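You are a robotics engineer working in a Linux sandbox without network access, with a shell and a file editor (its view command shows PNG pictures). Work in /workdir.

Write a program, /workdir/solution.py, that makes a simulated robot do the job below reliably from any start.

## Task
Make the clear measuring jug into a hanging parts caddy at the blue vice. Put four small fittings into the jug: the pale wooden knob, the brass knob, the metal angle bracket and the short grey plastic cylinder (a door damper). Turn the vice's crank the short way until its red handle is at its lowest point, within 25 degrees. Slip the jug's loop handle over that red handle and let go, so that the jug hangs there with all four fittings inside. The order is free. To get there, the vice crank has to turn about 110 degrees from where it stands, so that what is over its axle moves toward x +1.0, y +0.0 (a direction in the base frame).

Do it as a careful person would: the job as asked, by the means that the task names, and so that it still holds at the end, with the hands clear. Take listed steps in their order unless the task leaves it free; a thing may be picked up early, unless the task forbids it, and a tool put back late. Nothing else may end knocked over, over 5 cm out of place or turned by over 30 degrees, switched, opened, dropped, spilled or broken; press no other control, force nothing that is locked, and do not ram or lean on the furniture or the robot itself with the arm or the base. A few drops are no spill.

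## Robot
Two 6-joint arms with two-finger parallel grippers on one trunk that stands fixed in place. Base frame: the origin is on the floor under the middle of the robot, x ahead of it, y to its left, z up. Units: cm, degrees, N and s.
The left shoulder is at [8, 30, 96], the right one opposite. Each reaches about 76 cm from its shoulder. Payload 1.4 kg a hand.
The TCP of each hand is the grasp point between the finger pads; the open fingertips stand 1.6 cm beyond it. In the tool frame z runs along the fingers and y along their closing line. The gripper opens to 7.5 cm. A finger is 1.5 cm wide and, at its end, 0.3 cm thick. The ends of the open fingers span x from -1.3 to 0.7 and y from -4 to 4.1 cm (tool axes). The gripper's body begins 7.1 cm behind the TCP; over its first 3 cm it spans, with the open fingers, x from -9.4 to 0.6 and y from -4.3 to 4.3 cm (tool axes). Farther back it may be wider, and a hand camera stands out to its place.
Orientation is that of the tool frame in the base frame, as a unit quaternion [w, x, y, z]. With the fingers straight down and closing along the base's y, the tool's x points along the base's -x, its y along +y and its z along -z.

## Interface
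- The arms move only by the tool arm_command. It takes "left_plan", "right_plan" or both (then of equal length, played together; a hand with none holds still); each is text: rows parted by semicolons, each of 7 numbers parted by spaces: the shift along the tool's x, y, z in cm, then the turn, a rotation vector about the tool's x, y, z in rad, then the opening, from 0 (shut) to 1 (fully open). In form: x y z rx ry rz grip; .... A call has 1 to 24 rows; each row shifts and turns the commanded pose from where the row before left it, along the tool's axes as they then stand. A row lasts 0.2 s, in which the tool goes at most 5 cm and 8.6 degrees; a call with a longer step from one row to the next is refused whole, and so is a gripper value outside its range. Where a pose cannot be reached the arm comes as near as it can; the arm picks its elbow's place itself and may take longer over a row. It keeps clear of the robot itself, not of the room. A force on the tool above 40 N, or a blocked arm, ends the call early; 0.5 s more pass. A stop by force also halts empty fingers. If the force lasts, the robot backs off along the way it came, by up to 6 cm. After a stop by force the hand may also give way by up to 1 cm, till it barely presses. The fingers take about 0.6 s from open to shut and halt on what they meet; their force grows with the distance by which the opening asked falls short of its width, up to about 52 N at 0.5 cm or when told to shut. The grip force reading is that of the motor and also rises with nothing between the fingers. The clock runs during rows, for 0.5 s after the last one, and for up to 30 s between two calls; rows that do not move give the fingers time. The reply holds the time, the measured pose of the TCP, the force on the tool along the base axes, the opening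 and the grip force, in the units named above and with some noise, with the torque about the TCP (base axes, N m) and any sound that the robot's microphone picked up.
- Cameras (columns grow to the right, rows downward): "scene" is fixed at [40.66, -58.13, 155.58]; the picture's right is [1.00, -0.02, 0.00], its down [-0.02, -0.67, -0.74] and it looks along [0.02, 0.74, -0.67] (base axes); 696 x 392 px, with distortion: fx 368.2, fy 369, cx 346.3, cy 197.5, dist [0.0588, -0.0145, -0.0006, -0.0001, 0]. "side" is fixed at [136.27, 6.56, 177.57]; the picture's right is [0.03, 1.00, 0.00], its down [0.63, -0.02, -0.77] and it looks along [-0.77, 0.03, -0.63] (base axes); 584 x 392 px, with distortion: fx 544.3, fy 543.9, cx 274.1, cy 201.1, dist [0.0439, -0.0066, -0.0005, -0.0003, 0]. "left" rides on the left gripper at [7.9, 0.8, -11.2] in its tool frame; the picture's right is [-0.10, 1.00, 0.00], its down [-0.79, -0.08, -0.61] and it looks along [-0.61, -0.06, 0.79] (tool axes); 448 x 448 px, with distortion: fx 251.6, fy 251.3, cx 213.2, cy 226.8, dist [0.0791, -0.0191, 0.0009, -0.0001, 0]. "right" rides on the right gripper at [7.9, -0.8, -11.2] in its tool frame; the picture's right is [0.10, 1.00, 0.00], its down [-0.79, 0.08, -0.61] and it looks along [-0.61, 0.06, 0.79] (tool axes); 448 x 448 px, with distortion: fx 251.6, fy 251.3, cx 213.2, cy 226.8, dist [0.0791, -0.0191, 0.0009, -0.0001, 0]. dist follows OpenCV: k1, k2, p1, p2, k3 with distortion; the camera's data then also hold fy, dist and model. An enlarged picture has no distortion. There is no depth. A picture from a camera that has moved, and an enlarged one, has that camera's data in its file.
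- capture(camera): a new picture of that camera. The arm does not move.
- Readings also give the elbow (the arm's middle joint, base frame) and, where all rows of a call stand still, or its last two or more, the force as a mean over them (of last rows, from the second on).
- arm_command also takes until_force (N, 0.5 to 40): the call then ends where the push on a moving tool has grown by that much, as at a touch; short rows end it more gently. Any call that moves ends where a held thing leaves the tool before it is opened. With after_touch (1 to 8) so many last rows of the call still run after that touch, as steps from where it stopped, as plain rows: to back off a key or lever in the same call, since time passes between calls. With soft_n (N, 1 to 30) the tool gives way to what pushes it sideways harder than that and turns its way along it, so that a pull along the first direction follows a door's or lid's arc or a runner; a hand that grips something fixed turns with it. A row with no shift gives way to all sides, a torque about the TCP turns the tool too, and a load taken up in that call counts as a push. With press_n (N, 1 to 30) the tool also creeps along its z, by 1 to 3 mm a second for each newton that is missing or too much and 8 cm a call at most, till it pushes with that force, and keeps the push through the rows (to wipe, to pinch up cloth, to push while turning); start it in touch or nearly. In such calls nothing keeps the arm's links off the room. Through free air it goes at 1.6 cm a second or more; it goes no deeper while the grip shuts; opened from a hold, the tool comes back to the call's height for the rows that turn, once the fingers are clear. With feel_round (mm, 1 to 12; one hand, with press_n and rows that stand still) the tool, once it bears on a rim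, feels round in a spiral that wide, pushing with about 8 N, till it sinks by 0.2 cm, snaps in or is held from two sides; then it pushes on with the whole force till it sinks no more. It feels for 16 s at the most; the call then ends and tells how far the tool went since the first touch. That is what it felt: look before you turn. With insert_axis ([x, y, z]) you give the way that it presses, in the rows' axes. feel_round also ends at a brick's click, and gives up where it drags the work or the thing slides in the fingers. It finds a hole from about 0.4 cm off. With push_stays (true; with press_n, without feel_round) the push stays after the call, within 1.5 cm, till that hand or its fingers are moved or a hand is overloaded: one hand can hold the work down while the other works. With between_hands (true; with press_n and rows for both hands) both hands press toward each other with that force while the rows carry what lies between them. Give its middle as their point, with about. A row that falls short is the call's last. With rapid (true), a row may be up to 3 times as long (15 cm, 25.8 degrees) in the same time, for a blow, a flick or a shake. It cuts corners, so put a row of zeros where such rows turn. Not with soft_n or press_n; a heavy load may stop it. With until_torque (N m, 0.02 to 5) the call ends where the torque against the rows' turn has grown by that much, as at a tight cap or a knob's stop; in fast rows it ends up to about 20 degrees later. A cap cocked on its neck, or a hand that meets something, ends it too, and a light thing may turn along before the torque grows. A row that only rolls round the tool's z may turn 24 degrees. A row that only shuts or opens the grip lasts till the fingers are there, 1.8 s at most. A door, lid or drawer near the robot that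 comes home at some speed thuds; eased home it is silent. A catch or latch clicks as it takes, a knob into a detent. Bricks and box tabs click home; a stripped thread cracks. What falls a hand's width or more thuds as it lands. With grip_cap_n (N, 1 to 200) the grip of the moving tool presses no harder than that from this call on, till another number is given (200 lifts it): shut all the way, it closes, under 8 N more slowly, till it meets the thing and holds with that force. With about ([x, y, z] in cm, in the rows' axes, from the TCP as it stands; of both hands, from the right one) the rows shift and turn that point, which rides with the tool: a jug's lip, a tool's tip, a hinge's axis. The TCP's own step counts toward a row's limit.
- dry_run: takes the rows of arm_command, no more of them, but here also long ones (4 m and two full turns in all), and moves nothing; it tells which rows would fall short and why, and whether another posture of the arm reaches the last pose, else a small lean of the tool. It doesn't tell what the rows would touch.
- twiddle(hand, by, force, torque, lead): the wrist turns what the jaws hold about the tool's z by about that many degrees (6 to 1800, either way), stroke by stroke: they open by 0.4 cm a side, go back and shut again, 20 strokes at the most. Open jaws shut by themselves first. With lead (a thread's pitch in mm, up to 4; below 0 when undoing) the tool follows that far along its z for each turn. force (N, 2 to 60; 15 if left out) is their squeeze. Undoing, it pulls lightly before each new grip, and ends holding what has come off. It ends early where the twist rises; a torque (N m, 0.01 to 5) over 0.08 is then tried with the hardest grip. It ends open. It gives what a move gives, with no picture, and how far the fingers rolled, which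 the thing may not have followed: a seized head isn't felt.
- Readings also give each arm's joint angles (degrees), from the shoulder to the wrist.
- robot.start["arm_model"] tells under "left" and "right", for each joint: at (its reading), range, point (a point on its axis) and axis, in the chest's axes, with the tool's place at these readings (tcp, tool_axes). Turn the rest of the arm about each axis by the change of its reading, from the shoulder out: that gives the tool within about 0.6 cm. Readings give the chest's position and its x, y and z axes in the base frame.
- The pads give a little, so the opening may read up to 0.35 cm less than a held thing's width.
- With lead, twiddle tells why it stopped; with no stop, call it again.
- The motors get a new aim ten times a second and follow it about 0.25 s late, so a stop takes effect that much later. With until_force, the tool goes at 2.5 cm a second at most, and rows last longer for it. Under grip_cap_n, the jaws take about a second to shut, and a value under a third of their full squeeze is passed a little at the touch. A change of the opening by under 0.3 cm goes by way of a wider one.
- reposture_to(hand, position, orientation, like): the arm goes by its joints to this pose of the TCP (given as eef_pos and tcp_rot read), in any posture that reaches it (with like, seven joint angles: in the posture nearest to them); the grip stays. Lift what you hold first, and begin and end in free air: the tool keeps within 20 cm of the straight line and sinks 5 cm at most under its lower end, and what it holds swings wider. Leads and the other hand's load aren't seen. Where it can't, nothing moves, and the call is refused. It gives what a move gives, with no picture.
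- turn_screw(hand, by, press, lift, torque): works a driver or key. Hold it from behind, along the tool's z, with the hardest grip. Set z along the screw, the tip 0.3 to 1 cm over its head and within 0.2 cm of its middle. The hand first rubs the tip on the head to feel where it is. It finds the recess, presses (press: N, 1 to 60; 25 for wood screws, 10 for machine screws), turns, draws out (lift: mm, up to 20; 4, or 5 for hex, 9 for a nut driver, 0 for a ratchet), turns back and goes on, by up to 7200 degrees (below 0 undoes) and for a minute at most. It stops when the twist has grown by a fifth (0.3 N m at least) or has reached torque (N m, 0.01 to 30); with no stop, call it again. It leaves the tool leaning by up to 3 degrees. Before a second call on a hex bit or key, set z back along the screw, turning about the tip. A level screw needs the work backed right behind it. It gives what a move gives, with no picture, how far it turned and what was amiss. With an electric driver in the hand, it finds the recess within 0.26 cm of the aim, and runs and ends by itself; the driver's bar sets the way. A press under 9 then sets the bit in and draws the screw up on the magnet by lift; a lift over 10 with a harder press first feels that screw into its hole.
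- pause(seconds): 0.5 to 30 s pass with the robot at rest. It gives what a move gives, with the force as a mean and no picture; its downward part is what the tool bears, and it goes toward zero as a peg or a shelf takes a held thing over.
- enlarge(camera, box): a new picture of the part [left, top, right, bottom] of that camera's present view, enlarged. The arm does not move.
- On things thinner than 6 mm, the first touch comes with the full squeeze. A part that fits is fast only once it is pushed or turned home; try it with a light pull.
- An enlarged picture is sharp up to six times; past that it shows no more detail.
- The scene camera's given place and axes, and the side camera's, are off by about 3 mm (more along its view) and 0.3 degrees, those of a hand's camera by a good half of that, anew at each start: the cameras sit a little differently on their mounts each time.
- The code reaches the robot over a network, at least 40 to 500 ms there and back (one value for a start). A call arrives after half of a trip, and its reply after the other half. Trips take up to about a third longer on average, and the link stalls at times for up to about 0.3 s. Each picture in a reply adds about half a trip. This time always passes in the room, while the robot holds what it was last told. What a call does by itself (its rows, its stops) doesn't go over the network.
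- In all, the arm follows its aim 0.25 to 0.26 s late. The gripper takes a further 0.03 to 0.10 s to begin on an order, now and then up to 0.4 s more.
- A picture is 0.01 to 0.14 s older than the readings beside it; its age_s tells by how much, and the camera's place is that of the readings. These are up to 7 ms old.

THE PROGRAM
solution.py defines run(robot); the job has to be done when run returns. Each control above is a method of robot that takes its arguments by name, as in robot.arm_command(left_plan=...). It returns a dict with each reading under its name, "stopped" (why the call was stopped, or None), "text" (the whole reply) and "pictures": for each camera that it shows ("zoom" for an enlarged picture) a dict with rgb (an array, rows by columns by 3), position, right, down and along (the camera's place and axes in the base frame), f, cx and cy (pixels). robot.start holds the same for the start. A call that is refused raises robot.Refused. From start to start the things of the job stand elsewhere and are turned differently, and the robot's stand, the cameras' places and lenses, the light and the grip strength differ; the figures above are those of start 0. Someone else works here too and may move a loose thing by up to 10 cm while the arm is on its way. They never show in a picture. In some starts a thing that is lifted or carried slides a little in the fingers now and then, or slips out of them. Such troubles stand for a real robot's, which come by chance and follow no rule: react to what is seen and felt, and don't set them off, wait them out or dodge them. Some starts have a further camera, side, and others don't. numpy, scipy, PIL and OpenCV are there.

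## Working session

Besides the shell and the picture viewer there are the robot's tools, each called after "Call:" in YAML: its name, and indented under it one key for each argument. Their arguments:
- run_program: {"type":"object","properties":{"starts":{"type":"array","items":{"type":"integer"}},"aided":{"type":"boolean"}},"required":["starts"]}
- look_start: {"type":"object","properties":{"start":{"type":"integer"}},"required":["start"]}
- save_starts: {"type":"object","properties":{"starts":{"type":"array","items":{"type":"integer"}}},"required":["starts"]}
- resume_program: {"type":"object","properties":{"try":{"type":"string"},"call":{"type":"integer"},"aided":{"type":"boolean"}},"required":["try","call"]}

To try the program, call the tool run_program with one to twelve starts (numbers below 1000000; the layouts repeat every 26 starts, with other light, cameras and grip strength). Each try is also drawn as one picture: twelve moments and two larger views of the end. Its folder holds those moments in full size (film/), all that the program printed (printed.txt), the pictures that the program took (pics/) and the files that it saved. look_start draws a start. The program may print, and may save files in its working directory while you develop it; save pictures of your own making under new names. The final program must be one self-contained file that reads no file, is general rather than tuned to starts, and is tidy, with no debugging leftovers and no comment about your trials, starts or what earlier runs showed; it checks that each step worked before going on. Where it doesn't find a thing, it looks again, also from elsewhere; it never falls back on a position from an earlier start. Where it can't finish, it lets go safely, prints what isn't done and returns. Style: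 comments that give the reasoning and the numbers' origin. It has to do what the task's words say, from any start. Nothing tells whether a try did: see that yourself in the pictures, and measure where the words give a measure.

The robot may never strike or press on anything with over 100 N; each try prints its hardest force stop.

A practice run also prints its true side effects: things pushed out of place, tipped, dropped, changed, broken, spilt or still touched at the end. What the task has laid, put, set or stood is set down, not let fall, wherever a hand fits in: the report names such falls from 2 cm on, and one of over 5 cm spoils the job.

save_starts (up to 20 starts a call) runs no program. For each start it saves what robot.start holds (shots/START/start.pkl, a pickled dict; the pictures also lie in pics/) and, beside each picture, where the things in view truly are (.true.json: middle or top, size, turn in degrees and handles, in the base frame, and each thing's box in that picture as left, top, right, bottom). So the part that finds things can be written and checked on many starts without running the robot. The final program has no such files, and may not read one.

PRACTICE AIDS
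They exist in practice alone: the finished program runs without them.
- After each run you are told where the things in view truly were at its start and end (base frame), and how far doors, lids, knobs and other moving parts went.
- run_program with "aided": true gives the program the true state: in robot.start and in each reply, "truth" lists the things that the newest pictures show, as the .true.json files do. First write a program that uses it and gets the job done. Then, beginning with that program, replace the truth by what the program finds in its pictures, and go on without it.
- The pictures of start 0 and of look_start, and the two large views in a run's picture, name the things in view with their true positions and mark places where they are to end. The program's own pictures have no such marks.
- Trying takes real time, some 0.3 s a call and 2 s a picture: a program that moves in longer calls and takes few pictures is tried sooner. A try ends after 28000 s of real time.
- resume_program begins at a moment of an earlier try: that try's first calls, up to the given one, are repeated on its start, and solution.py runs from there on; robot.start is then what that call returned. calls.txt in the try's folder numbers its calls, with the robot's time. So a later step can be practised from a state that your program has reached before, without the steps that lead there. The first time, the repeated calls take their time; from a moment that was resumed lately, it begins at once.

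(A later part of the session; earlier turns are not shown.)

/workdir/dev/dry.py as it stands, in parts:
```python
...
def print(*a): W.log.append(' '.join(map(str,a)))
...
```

Call:
run_program:
  starts: [1,8,13,16,21,12,15,18,19,22,23,24]
  aided: true

```text
start 1: the program ran to its end; ended at 441 s after 195 calls; force stops 0; side effects: none; picture: runs/013_start1/film.png
truly, at the start (base frame, cm): door knob middle [50.5, 6.3, 87.3], turned -99.0 degrees; measuring jug middle [59.7, 48.4, 93.2], turned 75.0 degrees; angle bracket middle [49.8, 15.4, 88.0], turned 122.0 degrees; door damper middle [48.9, 19.9, 86.7], turned -180.0 degrees; door knob middle [61.4, 27.0, 87.3], turned -66.0 degrees; vice crank middle [62.4, -5.1, 91.7], turned to 70.0 degrees (shut -900.0, open 1350.0); vice jaw middle [61.0, 3.9, 95.4], slid to 0.16 (shut -2.0, open 3.0)
truly, at the end (base frame, cm): door knob middle [62.4, -4.7, 71.1], turned 173.0 degrees; measuring jug middle [60.7, -7.0, 77.4], turned -1.0 degrees; angle bracket middle [62.4, -5.8, 71.7], turned 41.0 degrees; door damper middle [63.8, -5.6, 72.6], turned 38.0 degrees; door knob middle [63.1, -9.6, 71.7], turned 157.0 degrees; vice crank middle [61.2, -5.1, 89.7], turned to 173.3 degrees (shut -900.0, open 1350.0)
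truly, parts that move: vice crank turns from -900 (shut) to 1350 (open) degrees: 70 at the start, 70 to 174.1 on the way, 173.3 at the end; vice jaw slides from -20 (shut) to 30 (open) mm: 1.6 at the start, 1.6 to 3.9 on the way, 3.9 at the end; handle drawer slides from 0 (shut) to 400 (open) mm: 0 at the start, 0 to 0 on the way, 0 at the end; borer switch slides from 0 (shut) to 14 (open) mm: 0 at the start, 0 to 0 on the way, 0 at the end; edging drawer slides from 0 (shut) to 400 (open) mm: 0 at the start, 0 to 0 on the way, 0 at the end
236 Trouble: the bracket is not where it was
441 Done.

start 8: the program ran to its end; ended at 379 s after 195 calls; force stops 0; side effects: none; picture: runs/013_start8/film.png
truly, at the start (base frame, cm): door knob middle [48.1, -14.3, 87.3], turned -165.0 degrees; measuring jug middle [56.0, 25.9, 93.2], turned -71.0 degrees; angle bracket middle [48.0, -3.5, 88.0], turned -74.0 degrees; door damper middle [48.9, 1.0, 86.7], turned -180.0 degrees; door knob middle [48.5, 5.8, 87.3], turned 90.0 degrees; vice crank middle [62.4, -25.1, 91.7], turned to 70.0 degrees (shut -900.0, open 1350.0); vice jaw middle [61.0, -16.1, 95.4], slid to 0.16 (shut -2.0, open 3.0)
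truly, at the end (base frame, cm): door knob middle [61.8, -24.2, 70.6], turned 151.0 degrees; measuring jug middle [60.6, -26.6, 77.4], turned 0.0 degrees; angle bracket middle [61.9, -27.2, 71.4], turned 36.0 degrees; door damper middle [63.3, -26.3, 71.7], turned -144.0 degrees; door knob middle [63.1, -28.7, 71.6], turned -99.0 degrees; vice crank middle [61.1, -25.1, 89.7], turned to 175.5 degrees (shut -900.0, open 1350.0); vice jaw middle [61.0, -15.9, 95.4], slid to 0.39 (shut -2.0, open 3.0)
truly, parts that move: vice crank turns from -900 (shut) to 1350 (open) degrees: 70 at the start, 70 to 176.6 on the way, 175.5 at the end; vice jaw slides from -20 (shut) to 30 (open) mm: 1.6 at the start, 1.6 to 3.9 on the way, 3.9 at the end; handle drawer slides from 0 (shut) to 400 (open) mm: 0 at the start, 0 to 0 on the way, 0 at the end; borer switch slides from 0 (shut) to 14 (open) mm: 0 at the start, 0 to 0 on the way, 0 at the end
379 Done.

start 13: the program ran to its end; ended at 382 s after 199 calls; force stops 0; side effects: none; picture: runs/013_start13/film.png
truly, at the start (base frame, cm): door knob middle [36.2, 45.9, 87.3], turned 17.0 degrees; measuring jug middle [36.9, 80.2, 93.2], turned 107.0 degrees; angle bracket middle [34.8, 57.1, 88.0], turned 169.0 degrees; door damper middle [43.3, 65.9, 86.7], turned -166.0 degrees; door knob middle [33.5, 66.5, 87.3], turned 90.0 degrees; vice crank middle [47.4, 34.9, 91.7], turned to 70.0 degrees (shut -900.0, open 1350.0); vice jaw middle [46.0, 43.9, 95.4], slid to 0.16 (shut -2.0, open 3.0)
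truly, at the end (base frame, cm): door knob middle [49.2, 31.3, 73.0], turned -14.0 degrees; measuring jug middle [45.3, 32.9, 77.4], turned 9.0 degrees; angle bracket middle [46.9, 34.5, 72.0], turned 101.0 degrees; door damper middle [45.9, 31.3, 71.2], turned -27.0 degrees; door knob middle [46.4, 33.5, 70.5], turned 72.0 degrees; vice crank middle [46.0, 34.9, 89.7], turned to 181.3 degrees (shut -900.0, open 1350.0); vice jaw middle [46.0, 44.1, 95.4], slid to 0.4 (shut -2.0, open 3.0)
truly, parts that move: vice crank turns from -900 (shut) to 1350 (open) degrees: 70 at the start, 70 to 183.9 on the way, 181.3 at the end; vice jaw slides from -20 (shut) to 30 (open) mm: 1.6 at the start, 1.6 to 4.1 on the way, 4 at the end; handle drawer slides from 0 (shut) to 400 (open) mm: 0 at the start, 0 to 0 on the way, 0 at the end; borer switch slides from 0 (shut) to 14 (open) mm: 0 at the start, 0 to 0 on the way, 0 at the end; edging drawer slides from 0 (shut) to 400 (open) mm: 0 at the start, 0 to 0 on the way, 0 at the end
382 Done.

start 16: the program ran to its end; ended at 388 s after 207 calls; force stops 0; side effects: none; picture: runs/013_start16/film.png
truly, at the start (base frame, cm): door knob middle [51.4, 9.3, 87.3], turned 119.0 degrees; measuring jug middle [75.3, 25.5, 93.2], turned -56.0 degrees; angle bracket middle [55.6, 14.3, 88.0], turned -73.0 degrees; door damper middle [58.5, 17.6, 86.7], turned 135.0 degrees; door knob middle [61.6, 21.3, 87.3], turned 45.0 degrees; vice crank middle [51.1, -8.8, 91.7], turned to 70.0 degrees (shut -900.0, open 1350.0); vice jaw middle [56.5, -1.5, 95.4], slid to 0.16 (shut -2.0, open 3.0); bar handle middle [73.8, 16.2, 69.5], turned -134.0 degrees
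truly, at the end (base frame, cm): door knob middle [49.0, -12.5, 72.3], turned 113.0 degrees; measuring jug middle [48.6, -8.4, 77.4], turned -45.0 degrees; angle bracket middle [50.4, -8.7, 71.4], turned -78.0 degrees; door damper middle [51.5, -8.7, 70.9], turned -159.0 degrees; door knob middle [48.4, -10.9, 71.0], turned -11.0 degrees; vice crank middle [50.1, -7.8, 89.7], turned to 182.0 degrees (shut -900.0, open 1350.0)
truly, parts that move: vice crank turns from -900 (shut) to 1350 (open) degrees: 70 at the start, 70 to 183.8 on the way, 182 at the end; vice jaw slides from -20 (shut) to 30 (open) mm: 1.6 at the start, 1.6 to 4.1 on the way, 4 at the end; handle drawer slides from 0 (shut) to 400 (open) mm: 0 at the start, 0 to 0 on the way, 0 at the end; borer switch slides from 0 (shut) to 14 (open) mm: 0 at the start, 0 to 0 on the way, 0 at the end
388 Done.

start 21: the program ran to its end; ended at 452 s after 232 calls; force stops 0; side effects: none; picture: runs/013_start21/film.png
truly, at the start (base frame, cm): door knob middle [50.2, 10.6, 87.3], turned -179.0 degrees; measuring jug middle [61.1, 40.3, 93.2], turned -153.0 degrees; angle bracket middle [49.6, 15.3, 88.0], turned 5.0 degrees; door damper middle [52.5, 22.2, 86.7], turned -91.0 degrees; door knob middle [57.2, 27.3, 87.3], turned 60.0 degrees; vice crank middle [62.4, -5.1, 91.7], turned to 70.0 degrees (shut -900.0, open 1350.0); vice jaw middle [61.0, 3.9, 95.4], slid to 0.16 (shut -2.0, open 3.0)
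truly, at the end (base frame, cm): door knob middle [62.9, -5.9, 72.4], turned 73.0 degrees; measuring jug middle [60.1, -6.6, 77.5], turned -8.0 degrees; angle bracket middle [61.9, -10.3, 71.9], turned -144.0 degrees; door damper middle [61.5, -5.8, 70.3], turned 74.0 degrees; door knob middle [64.0, -8.4, 73.5], turned -101.0 degrees; vice crank middle [61.1, -5.1, 89.7], turned to 175.4 degrees (shut -900.0, open 1350.0)
truly, parts that move: vice crank turns from -900 (shut) to 1350 (open) degrees: 70 at the start, 70 to 175.8 on the way, 175.4 at the end; vice jaw slides from -20 (shut) to 30 (open) mm: 1.6 at the start, 1.6 to 3.9 on the way, 3.9 at the end; handle drawer slides from 0 (shut) to 400 (open) mm: 0 at the start, 0 to 0 on the way, 0 at the end; edging drawer slides from 0 (shut) to 400 (open) mm: 0 at the start, 0 to 0 on the way, 0 at the end; borer switch slides from 0 (shut) to 14 (open) mm: 0 at the start, 0 to 0 on the way, 0 at the end
88 Trouble: the left arm stopped: stopped in row 1 (left hand): the held thing left the tool; the commanded pose is now the measured one
452 Done.

start 12: the program ran to its end; ended at 393 s after 203 calls; force stops 0; side effects: none; picture: runs/013_start12/film.png
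truly, at the start (base frame, cm): door knob middle [50.2, 7.5, 87.3], turned -64.0 degrees; measuring jug middle [60.8, 34.7, 93.2], turned -64.0 degrees; angle bracket middle [48.2, 16.2, 88.0], turned -48.0 degrees; door damper middle [48.9, 21.3, 86.7], turned -180.0 degrees; door knob middle [47.7, 26.9, 87.3], turned -42.0 degrees; vice crank middle [62.4, -5.1, 91.7], turned to 70.0 degrees (shut -900.0, open 1350.0); vice jaw middle [61.0, 3.9, 95.4], slid to 0.16 (shut -2.0, open 3.0)
truly, at the end (base frame, cm): door knob middle [63.2, -9.8, 72.1], turned 63.0 degrees; measuring jug middle [60.8, -7.1, 77.4], turned 0.0 degrees; angle bracket middle [62.6, -6.6, 71.4], turned 66.0 degrees; door damper middle [63.6, -7.8, 73.7], turned -140.0 degrees; door knob middle [62.4, -5.4, 70.3], turned -13.0 degrees; vice crank middle [61.1, -5.1, 89.7], turned to 175.3 degrees (shut -900.0, open 1350.0)
truly, parts that move: vice crank turns from -900 (shut) to 1350 (open) degrees: 70 at the start, 70 to 175.6 on the way, 175.3 at the end; vice jaw slides from -20 (shut) to 30 (open) mm: 1.6 at the start, 1.6 to 3.9 on the way, 3.9 at the end; handle drawer slides from 0 (shut) to 400 (open) mm: 0 at the start, 0 to 0 on the way, 0 at the end; borer switch slides from 0 (shut) to 14 (open) mm: 0 at the start, 0 to 0 on the way, 0 at the end
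393 Done.

start 15: the program ran to its end; ended at 386 s after 217 calls; force stops 0; side effects: none; picture: runs/013_start15/film.png
truly, at the start (base frame, cm): door knob middle [48.5, 0.1, 87.3], turned 14.0 degrees; measuring jug middle [55.1, 35.9, 93.2], turned 59.0 degrees; angle bracket middle [47.9, 8.1, 88.0], turned 131.0 degrees; door damper middle [55.6, 15.1, 86.7], turned 3.0 degrees; door knob middle [53.3, 19.8, 87.3], turned 130.0 degrees; vice crank middle [62.4, -15.1, 91.7], turned to 70.0 degrees (shut -900.0, open 1350.0); vice jaw middle [61.0, -6.1, 95.4], slid to 0.16 (shut -2.0, open 3.0)
truly, at the end (base frame, cm): door knob middle [64.2, -13.8, 72.8], turned -135.0 degrees; measuring jug middle [60.8, -16.8, 77.4], turned -11.0 degrees; angle bracket middle [62.6, -18.1, 71.5], turned 96.0 degrees; door damper middle [63.6, -16.7, 71.2], turned -84.0 degrees; door knob middle [61.6, -17.8, 70.6], turned -21.0 degrees; vice crank middle [61.1, -15.1, 89.7], turned to 174.5 degrees (shut -900.0, open 1350.0)
truly, parts that move: vice crank turns from -900 (shut) to 1350 (open) degrees: 70 at the start, 70 to 174.5 on the way, 174.5 at the end; vice jaw slides from -20 (shut) to 30 (open) mm: 1.6 at the start, 1.6 to 3.9 on the way, 3.9 at the end; handle drawer slides from 0 (shut) to 400 (open) mm: 0 at the start, 0 to 0 on the way, 0 at the end; borer switch slides from 0 (shut) to 14 (open) mm: 0 at the start, 0 to 0 on the way, 0 at the end; edging drawer slides from 0 (shut) to 400 (open) mm: 0 at the start, 0 to 0 on the way, 0 at the end
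78 Trouble: the left arm stopped: stopped in row 1 (left hand): the held thing left the tool; the commanded pose is now the measured one
89 Trouble: the first knob is not where it was
386 Done.

start 18: the program ran to its end; ended at 385 s after 182 calls; force stops 0; side effects: none; picture: runs/013_start18/film.png
truly, at the start (base frame, cm): door knob middle [46.5, 0.9, 87.3], turned 84.0 degrees; measuring jug middle [47.6, 42.4, 93.2], turned 157.0 degrees; angle bracket middle [50.5, 22.4, 88.0], turned -72.0 degrees; door damper middle [42.3, 16.2, 86.7], turned -159.0 degrees; door knob middle [43.5, 21.0, 87.3], turned 90.0 degrees; vice crank middle [57.4, -10.1, 91.7], turned to 70.0 degrees (shut -900.0, open 1350.0); vice jaw middle [56.0, -1.1, 95.4], slid to 0.16 (shut -2.0, open 3.0)
truly, at the end (base frame, cm): door knob middle [56.9, -12.1, 70.0], turned 176.0 degrees; measuring jug middle [55.7, -12.6, 77.4], turned 4.0 degrees; angle bracket middle [58.4, -14.7, 72.7], turned 55.0 degrees; door damper middle [59.9, -11.4, 73.0], turned 98.0 degrees; door knob middle [58.1, -10.4, 71.5], turned -139.0 degrees; vice crank middle [56.1, -10.1, 89.7], turned to 176.1 degrees (shut -900.0, open 1350.0)
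truly, parts that move: vice crank turns from -900 (shut) to 1350 (open) degrees: 70 at the start, 70 to 176.1 on the way, 176.1 at the end; vice jaw slides from -20 (shut) to 30 (open) mm: 1.6 at the start, 1.6 to 3.9 on the way, 3.9 at the end; handle drawer slides from 0 (shut) to 400 (open) mm: 0 at the start, 0 to 0 on the way, 0 at the end; borer switch slides from 0 (shut) to 14 (open) mm: 0 at the start, 0 to 0 on the way, 0 at the end
384 Done.

start 19: the program ran to its end; ended at 371 s after 189 calls; force stops 0; side effects: none; picture: runs/013_start19/film.png
truly, at the start (base frame, cm): door knob middle [51.0, 6.2, 87.3], turned -52.0 degrees; measuring jug middle [65.1, 28.6, 93.2], turned -9.0 degrees; angle bracket middle [49.0, 14.5, 88.0], turned 90.0 degrees; door damper middle [48.9, 19.7, 86.7], turned -180.0 degrees; door knob middle [48.5, 24.5, 87.3], turned 90.0 degrees; vice crank middle [62.4, -5.1, 91.7], turned to 70.0 degrees (shut -900.0, open 1350.0); vice jaw middle [61.0, 3.9, 95.4], slid to 0.16 (shut -2.0, open 3.0)
truly, at the end (base frame, cm): door knob middle [62.6, -4.5, 72.2], turned -110.0 degrees; measuring jug middle [60.4, -7.5, 77.4], turned 2.0 degrees; angle bracket middle [62.9, -6.0, 74.1], turned -140.0 degrees; door damper middle [65.0, -8.5, 73.3], turned 171.0 degrees; door knob middle [61.3, -7.4, 70.2], turned 5.0 degrees; vice crank middle [61.1, -5.1, 89.7], turned to 176.4 degrees (shut -900.0, open 1350.0)
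truly, parts that move: vice crank turns from -900 (shut) to 1350 (open) degrees: 70 at the start, 70 to 176.5 on the way, 176.4 at the end; vice jaw slides from -20 (shut) to 30 (open) mm: 1.6 at the start, 1.6 to 3.9 on the way, 3.9 at the end; handle drawer slides from 0 (shut) to 400 (open) mm: 0 at the start, 0 to 0 on the way, 0 at the end; borer switch slides from 0 (shut) to 14 (open) mm: 0 at the start, 0 to 0 on the way, 0 at the end
371 Done.

start 22: the program ran to its end; ended at 465 s after 213 calls; force stops 0; side effects: none; picture: runs/013_start22/film.png
truly, at the start (base frame, cm): door knob middle [49.8, 9.2, 87.3], turned 65.0 degrees; measuring jug middle [60.3, 38.1, 93.2], turned -85.0 degrees; angle bracket middle [49.0, 14.7, 88.0], turned 90.0 degrees; door damper middle [52.0, 23.9, 86.7], turned -110.0 degrees; door knob middle [48.2, 31.8, 87.3], turned 54.0 degrees; vice crank middle [62.4, -5.1, 91.7], turned to 70.0 degrees (shut -900.0, open 1350.0); vice jaw middle [61.0, 3.9, 95.4], slid to 0.16 (shut -2.0, open 3.0)
truly, at the end (base frame, cm): door knob middle [62.3, -9.1, 70.6], turned 20.0 degrees; measuring jug middle [60.7, -6.9, 77.4], turned 0.0 degrees; angle bracket middle [64.0, -8.9, 73.7], turned -15.0 degrees; door damper middle [64.3, -7.8, 72.4], turned -96.0 degrees; door knob middle [62.3, -5.6, 70.6], turned -85.0 degrees; vice crank middle [61.1, -5.1, 89.7], turned to 175.4 degrees (shut -900.0, open 1350.0)
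truly, parts that move: vice crank turns from -900 (shut) to 1350 (open) degrees: 70 at the start, 70 to 175.7 on the way, 175.4 at the end; vice jaw slides from -20 (shut) to 30 (open) mm: 1.6 at the start, 1.6 to 3.9 on the way, 3.9 at the end; handle drawer slides from 0 (shut) to 400 (open) mm: 0 at the start, 0 to 0 on the way, 0 at the end; borer switch slides from 0 (shut) to 14 (open) mm: 0 at the start, 0 to 0 on the way, 0 at the end
465 Done.

start 23: the program ran to its end; ended at 387 s after 187 calls; force stops 0; side effects: none; picture: runs/013_start23/film.png
truly, at the start (base frame, cm): door knob middle [50.4, 6.6, 87.3], turned 165.0 degrees; measuring jug middle [54.9, 40.8, 93.2], turned 149.0 degrees; angle bracket middle [48.3, 15.4, 88.0], turned 73.0 degrees; door damper middle [48.9, 20.7, 86.7], turned -180.0 degrees; door knob middle [48.5, 25.5, 87.3], turned 90.0 degrees; vice crank middle [62.4, -5.1, 91.7], turned to 70.0 degrees (shut -900.0, open 1350.0); vice jaw middle [61.0, 3.9, 95.4], slid to 0.16 (shut -2.0, open 3.0)
truly, at the end (base frame, cm): door knob middle [64.4, -4.8, 72.8], turned 40.0 degrees; measuring jug middle [60.8, -7.5, 77.4], turned 4.0 degrees; angle bracket middle [61.3, -8.8, 72.0], turned -100.0 degrees; door damper middle [65.2, -7.8, 73.2], turned 70.0 degrees; door knob middle [62.7, -6.0, 70.9], turned -122.0 degrees; vice crank middle [61.1, -5.1, 89.7], turned to 175.1 degrees (shut -900.0, open 1350.0)
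truly, parts that move: vice crank turns from -900 (shut) to 1350 (open) degrees: 70 at the start, 70 to 175.3 on the way, 175.1 at the end; vice jaw slides from -20 (shut) to 30 (open) mm: 1.6 at the start, 1.6 to 3.9 on the way, 3.9 at the end; handle drawer slides from 0 (shut) to 400 (open) mm: 0 at the start, 0 to 0 on the way, 0 at the end; borer switch slides from 0 (shut) to 14 (open) mm: 0 at the start, 0 to 0 on the way, 0 at the end
387 Done.

start 24: the program ran to its end; ended at 342 s after 178 calls; force stops 0; side effects: none; picture: runs/013_start24/film.png
truly, at the start (base frame, cm): door knob middle [43.4, 1.3, 87.3], turned 153.0 degrees; measuring jug middle [60.7, 29.9, 93.2], turned 57.0 degrees; angle bracket middle [46.2, 9.0, 88.0], turned -110.0 degrees; door damper middle [45.0, 14.8, 86.7], turned -174.0 degrees; door knob middle [45.7, 31.4, 87.3], turned -157.0 degrees; vice crank middle [57.4, -10.1, 91.7], turned to 70.0 degrees (shut -900.0, open 1350.0); vice jaw middle [56.0, -1.1, 95.4], slid to 0.16 (shut -2.0, open 3.0)
truly, at the end (base frame, cm): door knob middle [58.0, -11.1, 72.5], turned 170.0 degrees; measuring jug middle [55.1, -11.8, 77.4], turned -2.0 degrees; angle bracket middle [57.8, -11.6, 73.2], turned -179.0 degrees; door damper middle [57.0, -10.4, 70.4], turned 72.0 degrees; door knob middle [57.2, -14.2, 71.4], turned 163.0 degrees; vice crank middle [56.0, -10.1, 89.7], turned to 178.3 degrees (shut -900.0, open 1350.0)
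truly, parts that move: vice crank turns from -900 (shut) to 1350 (open) degrees: 70 at the start, 70 to 178.4 on the way, 178.3 at the end; vice jaw slides from -20 (shut) to 30 (open) mm: 1.6 at the start, 1.6 to 4 on the way, 4 at the end; handle drawer slides from 0 (shut) to 400 (open) mm: 0 at the start, 0 to 0 on the way, 0 at the end; borer switch slides from 0 (shut) to 14 (open) mm: 0 at the start, 0 to 0 on the way, 0 at the end
342 Done.
```

View /workdir/runs/013_start16/film.png

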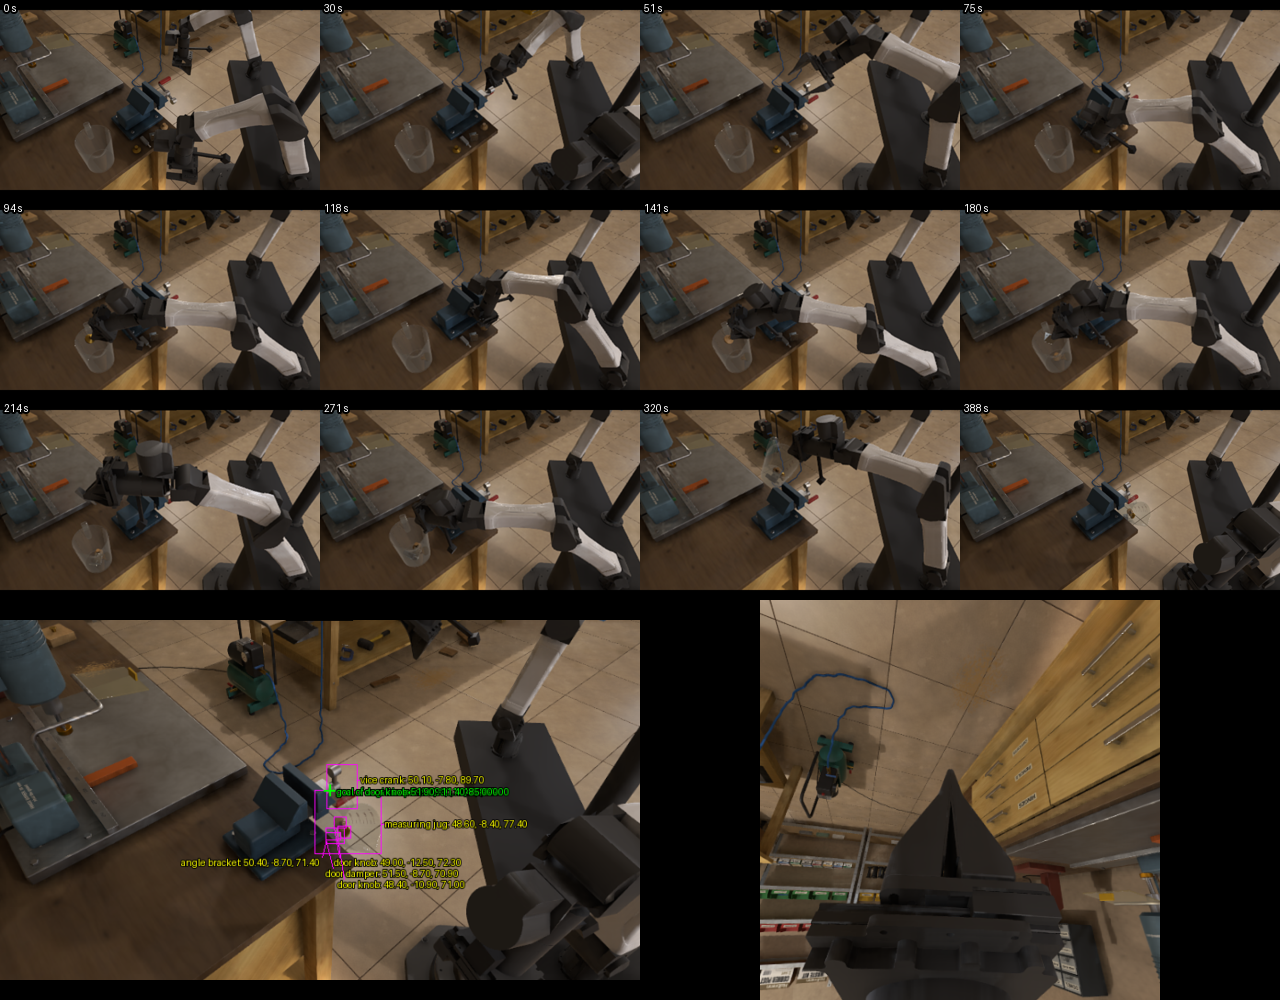

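```bash
cd /workdir; for k in 1 15 21; do echo "== $k"; grep -v " look\|nudge\| crank " runs/013_start$k/trace.txt | cut -c1-170; done
```

```text
== 1
 10 bench err [-0.08  0.35  0.19  0.    0.    0.14]
 59 locate_jug [ 0.9   1.   31.6   6.67] True (array([-1.5, 48.9]), 75) err [-0.2 -0.2  0.   0.   0.   0.1]
 65 fittings fir0 0.94 [-10.6   8.2] dam0 0.94 [-12.1  21.8] bra0 0.89 [-11.3  17.3] sec0 0.86 [ 0.4 28.9]
 78 close fit 0.90 [-0.1   0.07]
 97 took left 1.25 mass 0.05
107 relocate_jug 0.79 [0.34 0.21] err [ 0.1 -0.3  0.   0.   0.   0.4]
127 PUT IN second knob
138 close fit 0.76 [-0.07 -0.05]
151 took left 1.25 mass 0.03
165 relocate_jug 0.76 [0.11 0.09] err [ 0.1 -0.2  0.   0.   0.   0.3]
182 PUT IN first knob
190 close fit 0.96 [ 0.02 -0.07]
204 took left 1.48 mass -0.10
215 relocate_jug 0.82 [0.18 0.01] err [ 0.2 -0.4  0.   0.   0.   0.3]
227 PUT IN damper
236 close fit 0.17 [ 0.14 -1.34]
236 Trouble: the bracket is not where it was
241 fittings bra0 0.89 [-10.8  14.3]
250 close fit 0.66 [0.03 0.05]
267 took left 0.16 mass 0.02
282 relocate_jug 0.71 [0.11 0.17] err [ 0.1 -0.3  0.   0.   0.   0.1]
298 PUT IN bracket
303 fittings
312 fittings
312 plan left -130 50 None
322 relocate_jug 0.71 [0.17 0.43] err [ 0.3 -0.2  0.   0.   0.   0.5]
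345 took left 0.49 mass 0.27
368 brought 0.49 mass 0.29 [-1.49  0.28 -0.63  0.99  0.92 -1.43]
374 track_jug 3 0.65 [ -0.1  -1.9  -0.7   0.5   0.3 -10.3] err [ 0.1 -0.9 -0.  16.9 -0.3  2.3]
382 brought 0.49 mass 0.24 [-0.05 -0.09  0.05  0.04  0.1  -0.15]
383 track_jug 3 0.66 [-0.2  0.1 -0.1  0.3  0.2 -0.1] err [ 0.  -0.2  0.1  1.1 -0.   0.5]
401 track_jug 3 0.65 [ 0.1 -0.   0.1 -0.2  0.1  0. ] err [-0.  -0.2  0.1 -0.1 -0.6  0. ]
401 slip_on True tilt 45.00 0.49
412 lowered True -0.02
422 track_jug 3 0.65 [-0.  -0.1  0.1  1.3  1.9 -0.4] err [ 0.  -0.3  0.1  2.2  0.2  0.5]
441 Done.
real s 919
== 15
  8 bench err [-0.29  0.41 -0.19  0.    0.    0.06]
 48 locate_jug [  0.8    1.    18.68 -15.96] True (array([-6.6, 46.7]), 59) err [-0.1 -0.2  0.   0.   0.  -0. ]
 53 fittings bra0 0.99 [-13.1  20. ] dam0 0.99 [-5.4 27. ] fir0 0.98 [-7.7 31.7] sec0 0.97 [-12.5  12. ]
 61 close fit 0.90 [-0.   -0.29]
 75 took left 1.29 mass 0.01
 78 STOP stopped in row 1 (left hand): the held thing left the tool; the commanded pose is now the measured one
 78 Trouble: the left arm stopped: stopped in row 1 (left hand): the held thing left the tool; the commanded pose is now the measured one
 83 fittings fir0 0.88 [-8.6 32.8]
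 89 close fit 0.03 [1.31 0.84]
 89 Trouble: the first knob is not where it was
 92 fittings
 97 fittings fir0 0.92 [-0.7 36.1]
104 close fit 0.89 [0.01 0.02]
115 took left 1.29 mass 0.06
126 relocate_jug 0.94 [0.13 0.63] err [-0.2 -0.1  0.   0.   0.   0.6]
140 PUT IN second knob
147 close fit 0.94 [ 0.09 -0.09]
157 took left 1.29 mass 0.07
167 relocate_jug 0.92 [0.09 0.1 ] err [-0.2  0.   0.   0.   0.   0.5]
180 PUT IN first knob
186 close fit 0.84 [ 0.02 -0.02]
200 took left 2.89 mass -0.03
212 relocate_jug 0.92 [0.36 0.48] err [-0.2 -0.2  0.   0.   0.   1. ]
222 PUT IN bracket
229 close fit 0.96 [0.28 0.02]
243 took left 1.48 mass -0.01
251 relocate_jug 0.85 [0.17 0.37] err [-0.1 -0.   0.   0.   0.   0.6]
263 PUT IN damper
266 fittings
275 fittings
275 plan left -130 50 None
287 relocate_jug 0.88 [0.13 0.35] err [-0.  -0.1  0.   0.   0.   0.9]
302 took left 0.43 mass 0.26
318 brought 0.43 mass 0.24 [-0.59  0.24 -0.52  0.44  0.66 -0.56]
323 track_jug 2 0.80 [-0.2 -0.9 -0.4  1.9 -0.6 -6.4] err [ 0.  -0.5  0.1  5.6  0.   0.1]
328 brought 0.43 mass 0.24 [-1.27  0.41 -0.78  0.66  1.   -0.68]
329 track_jug 2 0.80 [ 0.2  0.2  0.  -0.4  0.  -0.4] err [ 0.  -0.3  0.1  1.   0.2  0. ]
352 track_jug 2 0.75 [ 0.1 -0.5 -0.5 -0.2 -0.1 -2.2] err [ 0.1 -0.3  0.1  1.5  0.1  0.2]
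352 slip_on True tilt 35.00 0.35
361 lowered True -0.02
370 track_jug 2 0.79 [-0.1  0.   0.  -7.9 -0.  -6.8] err [-0.1 -0.1 -0.   0.7 -0.2  0.5]
386 Done.
real s 799
== 21
  9 bench err [0.4  0.64 0.28 0.   0.   0.15]
 53 locate_jug [ 0.87  1.   16.65 -8.46] True (array([ 1.7, 42.9]), -153) err [-0.1  0.4  0.   0.   0.  -0. ]
 58 fittings dam0 0.96 [-8.5 24.1] fir0 0.95 [-10.9  12.5] bra0 0.92 [-11.5  17.2] sec0 0.86 [-3.8 29.2]
 72 close fit 0.90 [0.01 0.04]
 85 took left 1.26 mass 0.10
 88 STOP stopped in row 1 (left hand): the held thing left the tool; the commanded pose is now the measured one
 88 Trouble: the left arm stopped: stopped in row 1 (left hand): the held thing left the tool; the commanded pose is now the measured one
 92 fittings sec0 0.97 [-5.1 29.1]
 99 close fit 0.89 [0.01 0.04]
111 took left 1.26 mass 0.10
120 relocate_jug 0.83 [0.29 0.21] err [0.1 0.2 0.  0.  0.  0.2]
134 PUT IN second knob
142 close fit 0.87 [ 0.05 -0.01]
157 took left 1.26 mass 0.07
168 relocate_jug 0.61 [0.08 0.6 ] err [0.1 0.3 0.  0.  0.  0.8]
185 PUT IN first knob
192 close fit 0.89 [0.15 0.16]
209 took left 2.88 mass 0.04
219 relocate_jug 0.73 [0.08 0.18] err [0.1 0.2 0.  0.  0.  1. ]
231 PUT IN bracket
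238 close fit 0.92 [0.01 0.07]
252 took left 1.50 mass -0.05
262 relocate_jug 0.70 [0.28 0.4 ] err [-0.   0.5  0.   0.   0.   0.6]
276 PUT IN damper
281 fittings
289 fittings
289 plan left 50 50 [-10.46  32.45   0.  ]
302 relocate_jug 0.66 [0.14 1.66] err [-0.1  0.5  0.   0.   0.  -1.1]
320 took left 0.51 mass 0.28
325 brought 0.51 mass 0.28 [ 0.01 -0.31 -0.55 -0.7  -0.05 -0.2 ]
336 set down [-10.46  32.45   0.  ]
342 locate_jug [ 0.89  0.94 34.15 -3.46] True (array([-10.5,  33.1]), -88) err [ 0.3  0.   0.   0.   0.  -0.1]
342 plan left -73 40 None
348 relocate_jug 0.69 [0.25 0.22] err [ 0.5  0.1  0.   0.   0.  -0.3]
362 took left 0.51 mass 0.23
384 brought 0.51 mass 0.19 [-1.13  0.22 -0.15  0.33  0.8  -1.  ]
389 track_jug 3 0.60 [-0.2 -0.2 -0.4  0.2  0.4 -3. ] err [ 0.1 -0.5  0.1  5.5 -0.1  0.4]
416 track_jug 3 0.54 [ 0.1 -0.1  0.1  0.7 -0.2  1. ] err [ 0.1 -0.2  0.3  0.4 -0.2  0.4]
416 slip_on True tilt 50.00 0.51
426 lowered True -0.13
436 track_jug 3 0.60 [-0.1 -0.1  0.2 -2.6  4.7 -5.8] err [ 0.1 -0.4  0.   3.9 -0.2  0.3]
452 Done.
real s 955
```

```bash
cd /workdir && cat > dev/brief.py <<'E'
import sys,glob,re
for d in sorted(glob.glob(f'/workdir/runs/{sys.argv[1]}_start*'),key=lambda d:int(d.split('start')[1])):
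    L=open(d+'/trace.txt').read().split('\n')
    def g(p): return [m for l in L for m in re.findall(p,l)]
    f=lambda p:[float(x) for x in g(p)]
    looks=g(r'look (\w) q (\S+) (\w+)')
    print(d.split('start')[1],'look bad',sum(c=='False' for _,_,c in looks),'/',len(looks),'close',g(r'close fit (\S+)'),'reloc min',min(f(r'relocate_jug (\S+)')),'w',g(r'took \w+ (\S+)'))
    print('    plan',g(r'plan (\w)\w+ (\S+) (\S+) (\S)'),'track',g(r'track_jug (\d) (\S+)'),'slip',g(r'slip_on (\w)\w+ tilt (\d+)\S* (\S+)'),'low',g(r'lowered (\w)\w+ (\S+)'),[l for l in L if 'Trouble' in l or 'Only' in l or 'Not done' in l])
E
python3 dev/brief.py 013 | tr -d "'" | cut -c1-330; grep -h "track_jug" runs/013_start*/trace.txt | cut -c1-120 | head -60
```

```text
1 look bad 5 / 21 close [0.90, 0.76, 0.96, 0.17, 0.66] reloc min 0.71 w [1.25, 1.25, 1.48, 0.16, 0.49]
    plan [(l, -130, 50, N)] track [(3, 0.65), (3, 0.66), (3, 0.65), (3, 0.65)] slip [(T, 45, 0.49)] low [(T, -0.02)] [236 Trouble: the bracket is not where it was]
8 look bad 4 / 20 close [0.90, 0.78, 0.70, 0.95] reloc min 0.45 w [1.26, 1.26, 2.86, 1.47, 0.42, 0.80]
    plan [(l, 133, 40, [), (r, -55, 50, N)] track [(3, 0.60), (3, 0.67), (3, 0.62)] slip [(T, 40, 0.78)] low [(T, -0.08)] []
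12 look bad 4 / 20 close [0.84, 0.84, 0.81, 0.96] reloc min 0.62 w [1.25, 1.25, 0.15, 1.48, 0.42, 0.53]
    plan [(l, -58, 40, [), (l, -118, 40, N)] track [(3, 0.64), (3, 0.65), (3, 0.67)] slip [(T, 50, 0.49)] low [(T, -0.07)] []
13 look bad 6 / 21 close [0.88, 0.72, 0.89, 0.89] reloc min 0.65 w [1.28, 1.24, 2.90, 1.51, 0.67, 0.43]
    plan [(l, 85, 50, [), (l, -58, 40, N)] track [(3, 0.59), (2, 0.67), (2, 0.73)] slip [(T, 40, 0.32)] low [(T, -0.15)] []
15 look bad 6 / 24 close [0.90, 0.03, 0.89, 0.94, 0.84, 0.96] reloc min 0.85 w [1.29, 1.29, 1.29, 2.89, 1.48, 0.43]
    plan [(l, -130, 50, N)] track [(2, 0.80), (2, 0.80), (2, 0.75), (2, 0.79)] slip [(T, 35, 0.35)] low [(T, -0.02)] [ 78 Trouble: the left arm stopped: stopped in row 1 (left hand): the held thing left the tool; the commanded pose is now the measured one,  89 Trouble: the first knob is not where it was]
16 look bad 5 / 20 close [0.89, 0.89, 0.85, 0.92] reloc min 0.72 w [1.26, 1.26, 0.14, 1.46, 0.67, 0.50]
    plan [(l, -50, 70, [), (l, -55, 50, N)] track [(3, 0.73), (3, 0.74), (3, 0.70)] slip [(T, 35, 0.36)] low [(T, -0.08)] []
18 look bad 3 / 23 close [0.82, 0.92, 0.69, 0.79] reloc min 0.77 w [1.28, 1.50, 0.15, 1.28, 0.44, 0.41]
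    plan [(l, 137, 40, [), (l, -137, 30, N)] track [(3, 0.72), (3, 0.72), (3, 0.72)] slip [(T, 50, 0.41)] low [(T, -0.03)] []
19 look bad 3 / 23 close [0.86, 0.95, 0.79, 0.74] reloc min 0.52 w [1.25, 1.47, 2.90, 1.23, 0.42]
    plan [(l, -118, 40, N)] track [(3, 0.58), (3, 0.68), (3, 0.65)] slip [(T, 50, 0.42)] low [(T, -0.02)] []
21 look bad 4 / 22 close [0.90, 0.89, 0.87, 0.89, 0.92] reloc min 0.61 w [1.26, 1.26, 1.26, 2.88, 1.50, 0.51, 0.51]
    plan [(l, 50, 50, [), (l, -73, 40, N)] track [(3, 0.60), (3, 0.54), (3, 0.60)] slip [(T, 50, 0.51)] low [(T, -0.13)] [ 88 Trouble: the left arm stopped: stopped in row 1 (left hand): the held thing left the tool; the commanded pose is now the measured one]
22 look bad 4 / 22 close [0.88, 0.80, 0.85, 0.89] reloc min 0.4 w [1.29, 1.25, 2.89, 1.48, 0.62, 0.51]
    plan [(l, -40, 50, [), (l, -40, 50, [), (l, -118, 40, N)] track [(3, 0.55), (3, 0.62), (3, 0.62)] slip [(T, 50, 0.51)] low [(T, -0.03)] []
23 look bad 4 / 21 close [0.86, 0.95, 0.85, 0.72] reloc min 0.72 w [1.25, 1.51, 1.28, 2.90, 0.41, 0.49]
    plan [(l, 152, 40, [), (l, -103, 40, N)] track [(2, 0.67), (2, 0.69), (2, 0.74)] slip [(T, 50, 0.38)] low [(T, -0.03)] []
24 look bad 6 / 20 close [0.88, 0.83, 0.93, 0.80] reloc min 0.72 w [1.27, 1.27, 1.49, 0.12, 0.47]
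    plan [(l, -130, 50, N)] track [(3, 0.68), (3, 0.66), (3, 0.68)] slip [(T, 45, 0.47)] low [(T, -0.05)] []
374 track_jug 3 0.65 [ -0.1  -1.9  -0.7   0.5   0.3 -10.3] err [ 0.1 -0.9 -0.  16.9 -0.3  2.3]
383 track_jug 3 0.66 [-0.2  0.1 -0.1  0.3  0.2 -0.1] err [ 0.  -0.2  0.1  1.1 -0.   0.5]
401 track_jug 3 0.65 [ 0.1 -0.   0.1 -0.2  0.1  0. ] err [-0.  -0.2  0.1 -0.1 -0.6  0. ]
422 track_jug 3 0.65 [-0.  -0.1  0.1  1.3  1.9 -0.4] err [ 0.  -0.3  0.1  2.2  0.2  0.5]
335 track_jug 3 0.64 [ 0.  -0.6 -0.  -0.4 -2.6 -4. ] err [ 0.  -0.4  0.   6.4 -0.4  1.2]
356 track_jug 3 0.65 [-0.  -0.1  0.1  0.   0.4 -0.4] err [ 0.  -0.3  0.1  1.   0.3  0.2]
375 track_jug 3 0.67 [-0.  -0.1  0.1 -0.6 -1.1  0.2] err [-0.  -0.2  0.1 -0.6 -0.3  0.2]
335 track_jug 3 0.59 [ 0.8 -0.   0.4  4.7 -4.8 -2.1] err [ 0.1 -0.7 -0.   8.6  0.5  1.4]
352 track_jug 2 0.67 [-0.1 -0.   0.  -0.5  0.3 -0.3] err [ 0.  -0.3  0.1  0.1  0.3  0.4]
368 track_jug 2 0.73 [ 0.2  0.1 -0.1  5.2 -1.4  5.6] err [-0.  -0.2  0.1 -2.8 -0.3 -0.9]
323 track_jug 2 0.80 [-0.2 -0.9 -0.4  1.9 -0.6 -6.4] err [ 0.  -0.5  0.1  5.6  0.   0.1]
329 track_jug 2 0.80 [ 0.2  0.2  0.  -0.4  0.  -0.4] err [ 0.  -0.3  0.1  1.   0.2  0. ]
352 track_jug 2 0.75 [ 0.1 -0.5 -0.5 -0.2 -0.1 -2.2] err [ 0.1 -0.3  0.1  1.5  0.1  0.2]
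370 track_jug 2 0.79 [-0.1  0.   0.  -7.9 -0.  -6.8] err [-0.1 -0.1 -0.   0.7 -0.2  0.5]
338 track_jug 3 0.73 [ 0.8  0.3  0.4  5.6 -6.2 -2.2] err [ 0.1 -0.7  0.   8.5 -0.1  1.4]
356 track_jug 3 0.74 [-0.1 -0.3  0.1 -0.   0.1  0.3] err [ 0.  -0.3  0.1  0.1  0.   0.8]
374 track_jug 3 0.70 [ 0.1  0.2 -0.   2.6 -1.9  0.7] err [-0.1 -0.4  0.1  2.6 -0.4  0.7]
328 track_jug 3 0.72 [-0.3 -0.6 -0.2  0.7 -0.3 -3.3] err [ 0.  -0.5  0.1  6.5 -0.5  0.8]
348 track_jug 3 0.72 [ 0.   0.   0.1  0.2 -0.1 -0.1] err [-0.  -0.2  0.1  1.2 -0.   0.7]
368 track_jug 3 0.72 [-0.1 -0.2  0.1 -1.1 -0.2  3.2] err [-0.   0.1  0.1 -5.   0.2 -0. ]
312 track_jug 3 0.58 [-0.   0.2 -0.2  0.6  0.7  2.2] err [ 0.1 -0.1  0.1 -0.3  0.4  0.5]
333 track_jug 3 0.68 [-0.2 -0.1  0.1 -0.5 -0.6 -0. ] err [ 0.  -0.2  0.1 -0.5 -0.2  0.1]
353 track_jug 3 0.65 [-0.  -0.4  0.2 -1.7  1.5  1.1] err [ 0.  -0.1  0.2 -3.5 -0.2 -0.5]
389 track_jug 3 0.60 [-0.2 -0.2 -0.4  0.2  0.4 -3. ] err [ 0.1 -0.5  0.1  5.5 -0.1  0.4]
416 track_jug 3 0.54 [ 0.1 -0.1  0.1  0.7 -0.2  1. ] err [ 0.1 -0.2  0.3  0.4 -0.2  0.4]
436 track_jug 3 0.60 [-0.1 -0.1  0.2 -2.6  4.7 -5.8] err [ 0.1 -0.4  0.   3.9 -0.2  0.3]
400 track_jug 3 0.55 [-0.  -0.7 -0.1  0.4 -0.1 -5. ] err [ 0.3 -0.6  0.1  7.5 -0.9  1.3]
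424 track_jug 3 0.62 [-0.   0.   0.1  0.3  0.  -0.1] err [ 0.1 -0.3  0.   1.2 -0.1  0.6]
446 track_jug 3 0.62 [ 0.   0.   0.1  0.4 -0.2 -0.4] err [ 0.  -0.3  0.1  0.4 -0.3 -0.4]
335 track_jug 2 0.67 [-0.  -0.5 -0.1  0.2 -3.3 -4.9] err [-0.  -0.5  0.   5.4 -0.  -0.6]
353 track_jug 2 0.69 [-0.2 -0.  -0.1 -0.1  0.6  1. ] err [-0.2 -0.2  0.  -1.   0.7 -0.2]
371 track_jug 2 0.74 [ 0.  -0.2 -0.  -0.9  0.3  2.2] err [-0.  -0.  -0.  -4.7  0.5 -1. ]
285 track_jug 3 0.68 [ 0.2 -0.8  0.   2.  -0.3 -5.3] err [ 0.  -0.6 -0.   9.  -0.6  1.2]
307 track_jug 3 0.66 [-0.1 -0.2  0.1 -0.4  0.1 -0.5] err [ 0.  -0.3  0.   0.4 -0.1  0.3]
326 track_jug 3 0.68 [-0.1 -0.   0.2  0.9  2.  -0.9] err [ 0.  -0.4  0.1  2.7 -0.3  0.7]
324 track_jug 3 0.60 [-0.2 -1.3  0.7  2.   0.5 -5.2] err [ 0.  -0.5  0.   6.3  0.6  0.5]
345 track_jug 3 0.67 [-0.  -0.1 -0.  -0.5 -0.4  0.4] err [ 0.  -0.2  0.2 -0.6  0.5  0.1]
363 track_jug 3 0.62 [ 0.   0.1  0.1  5.   1.  -0.2] err [-0.  -0.5  0.2  5.   0.2 -0.1]
```

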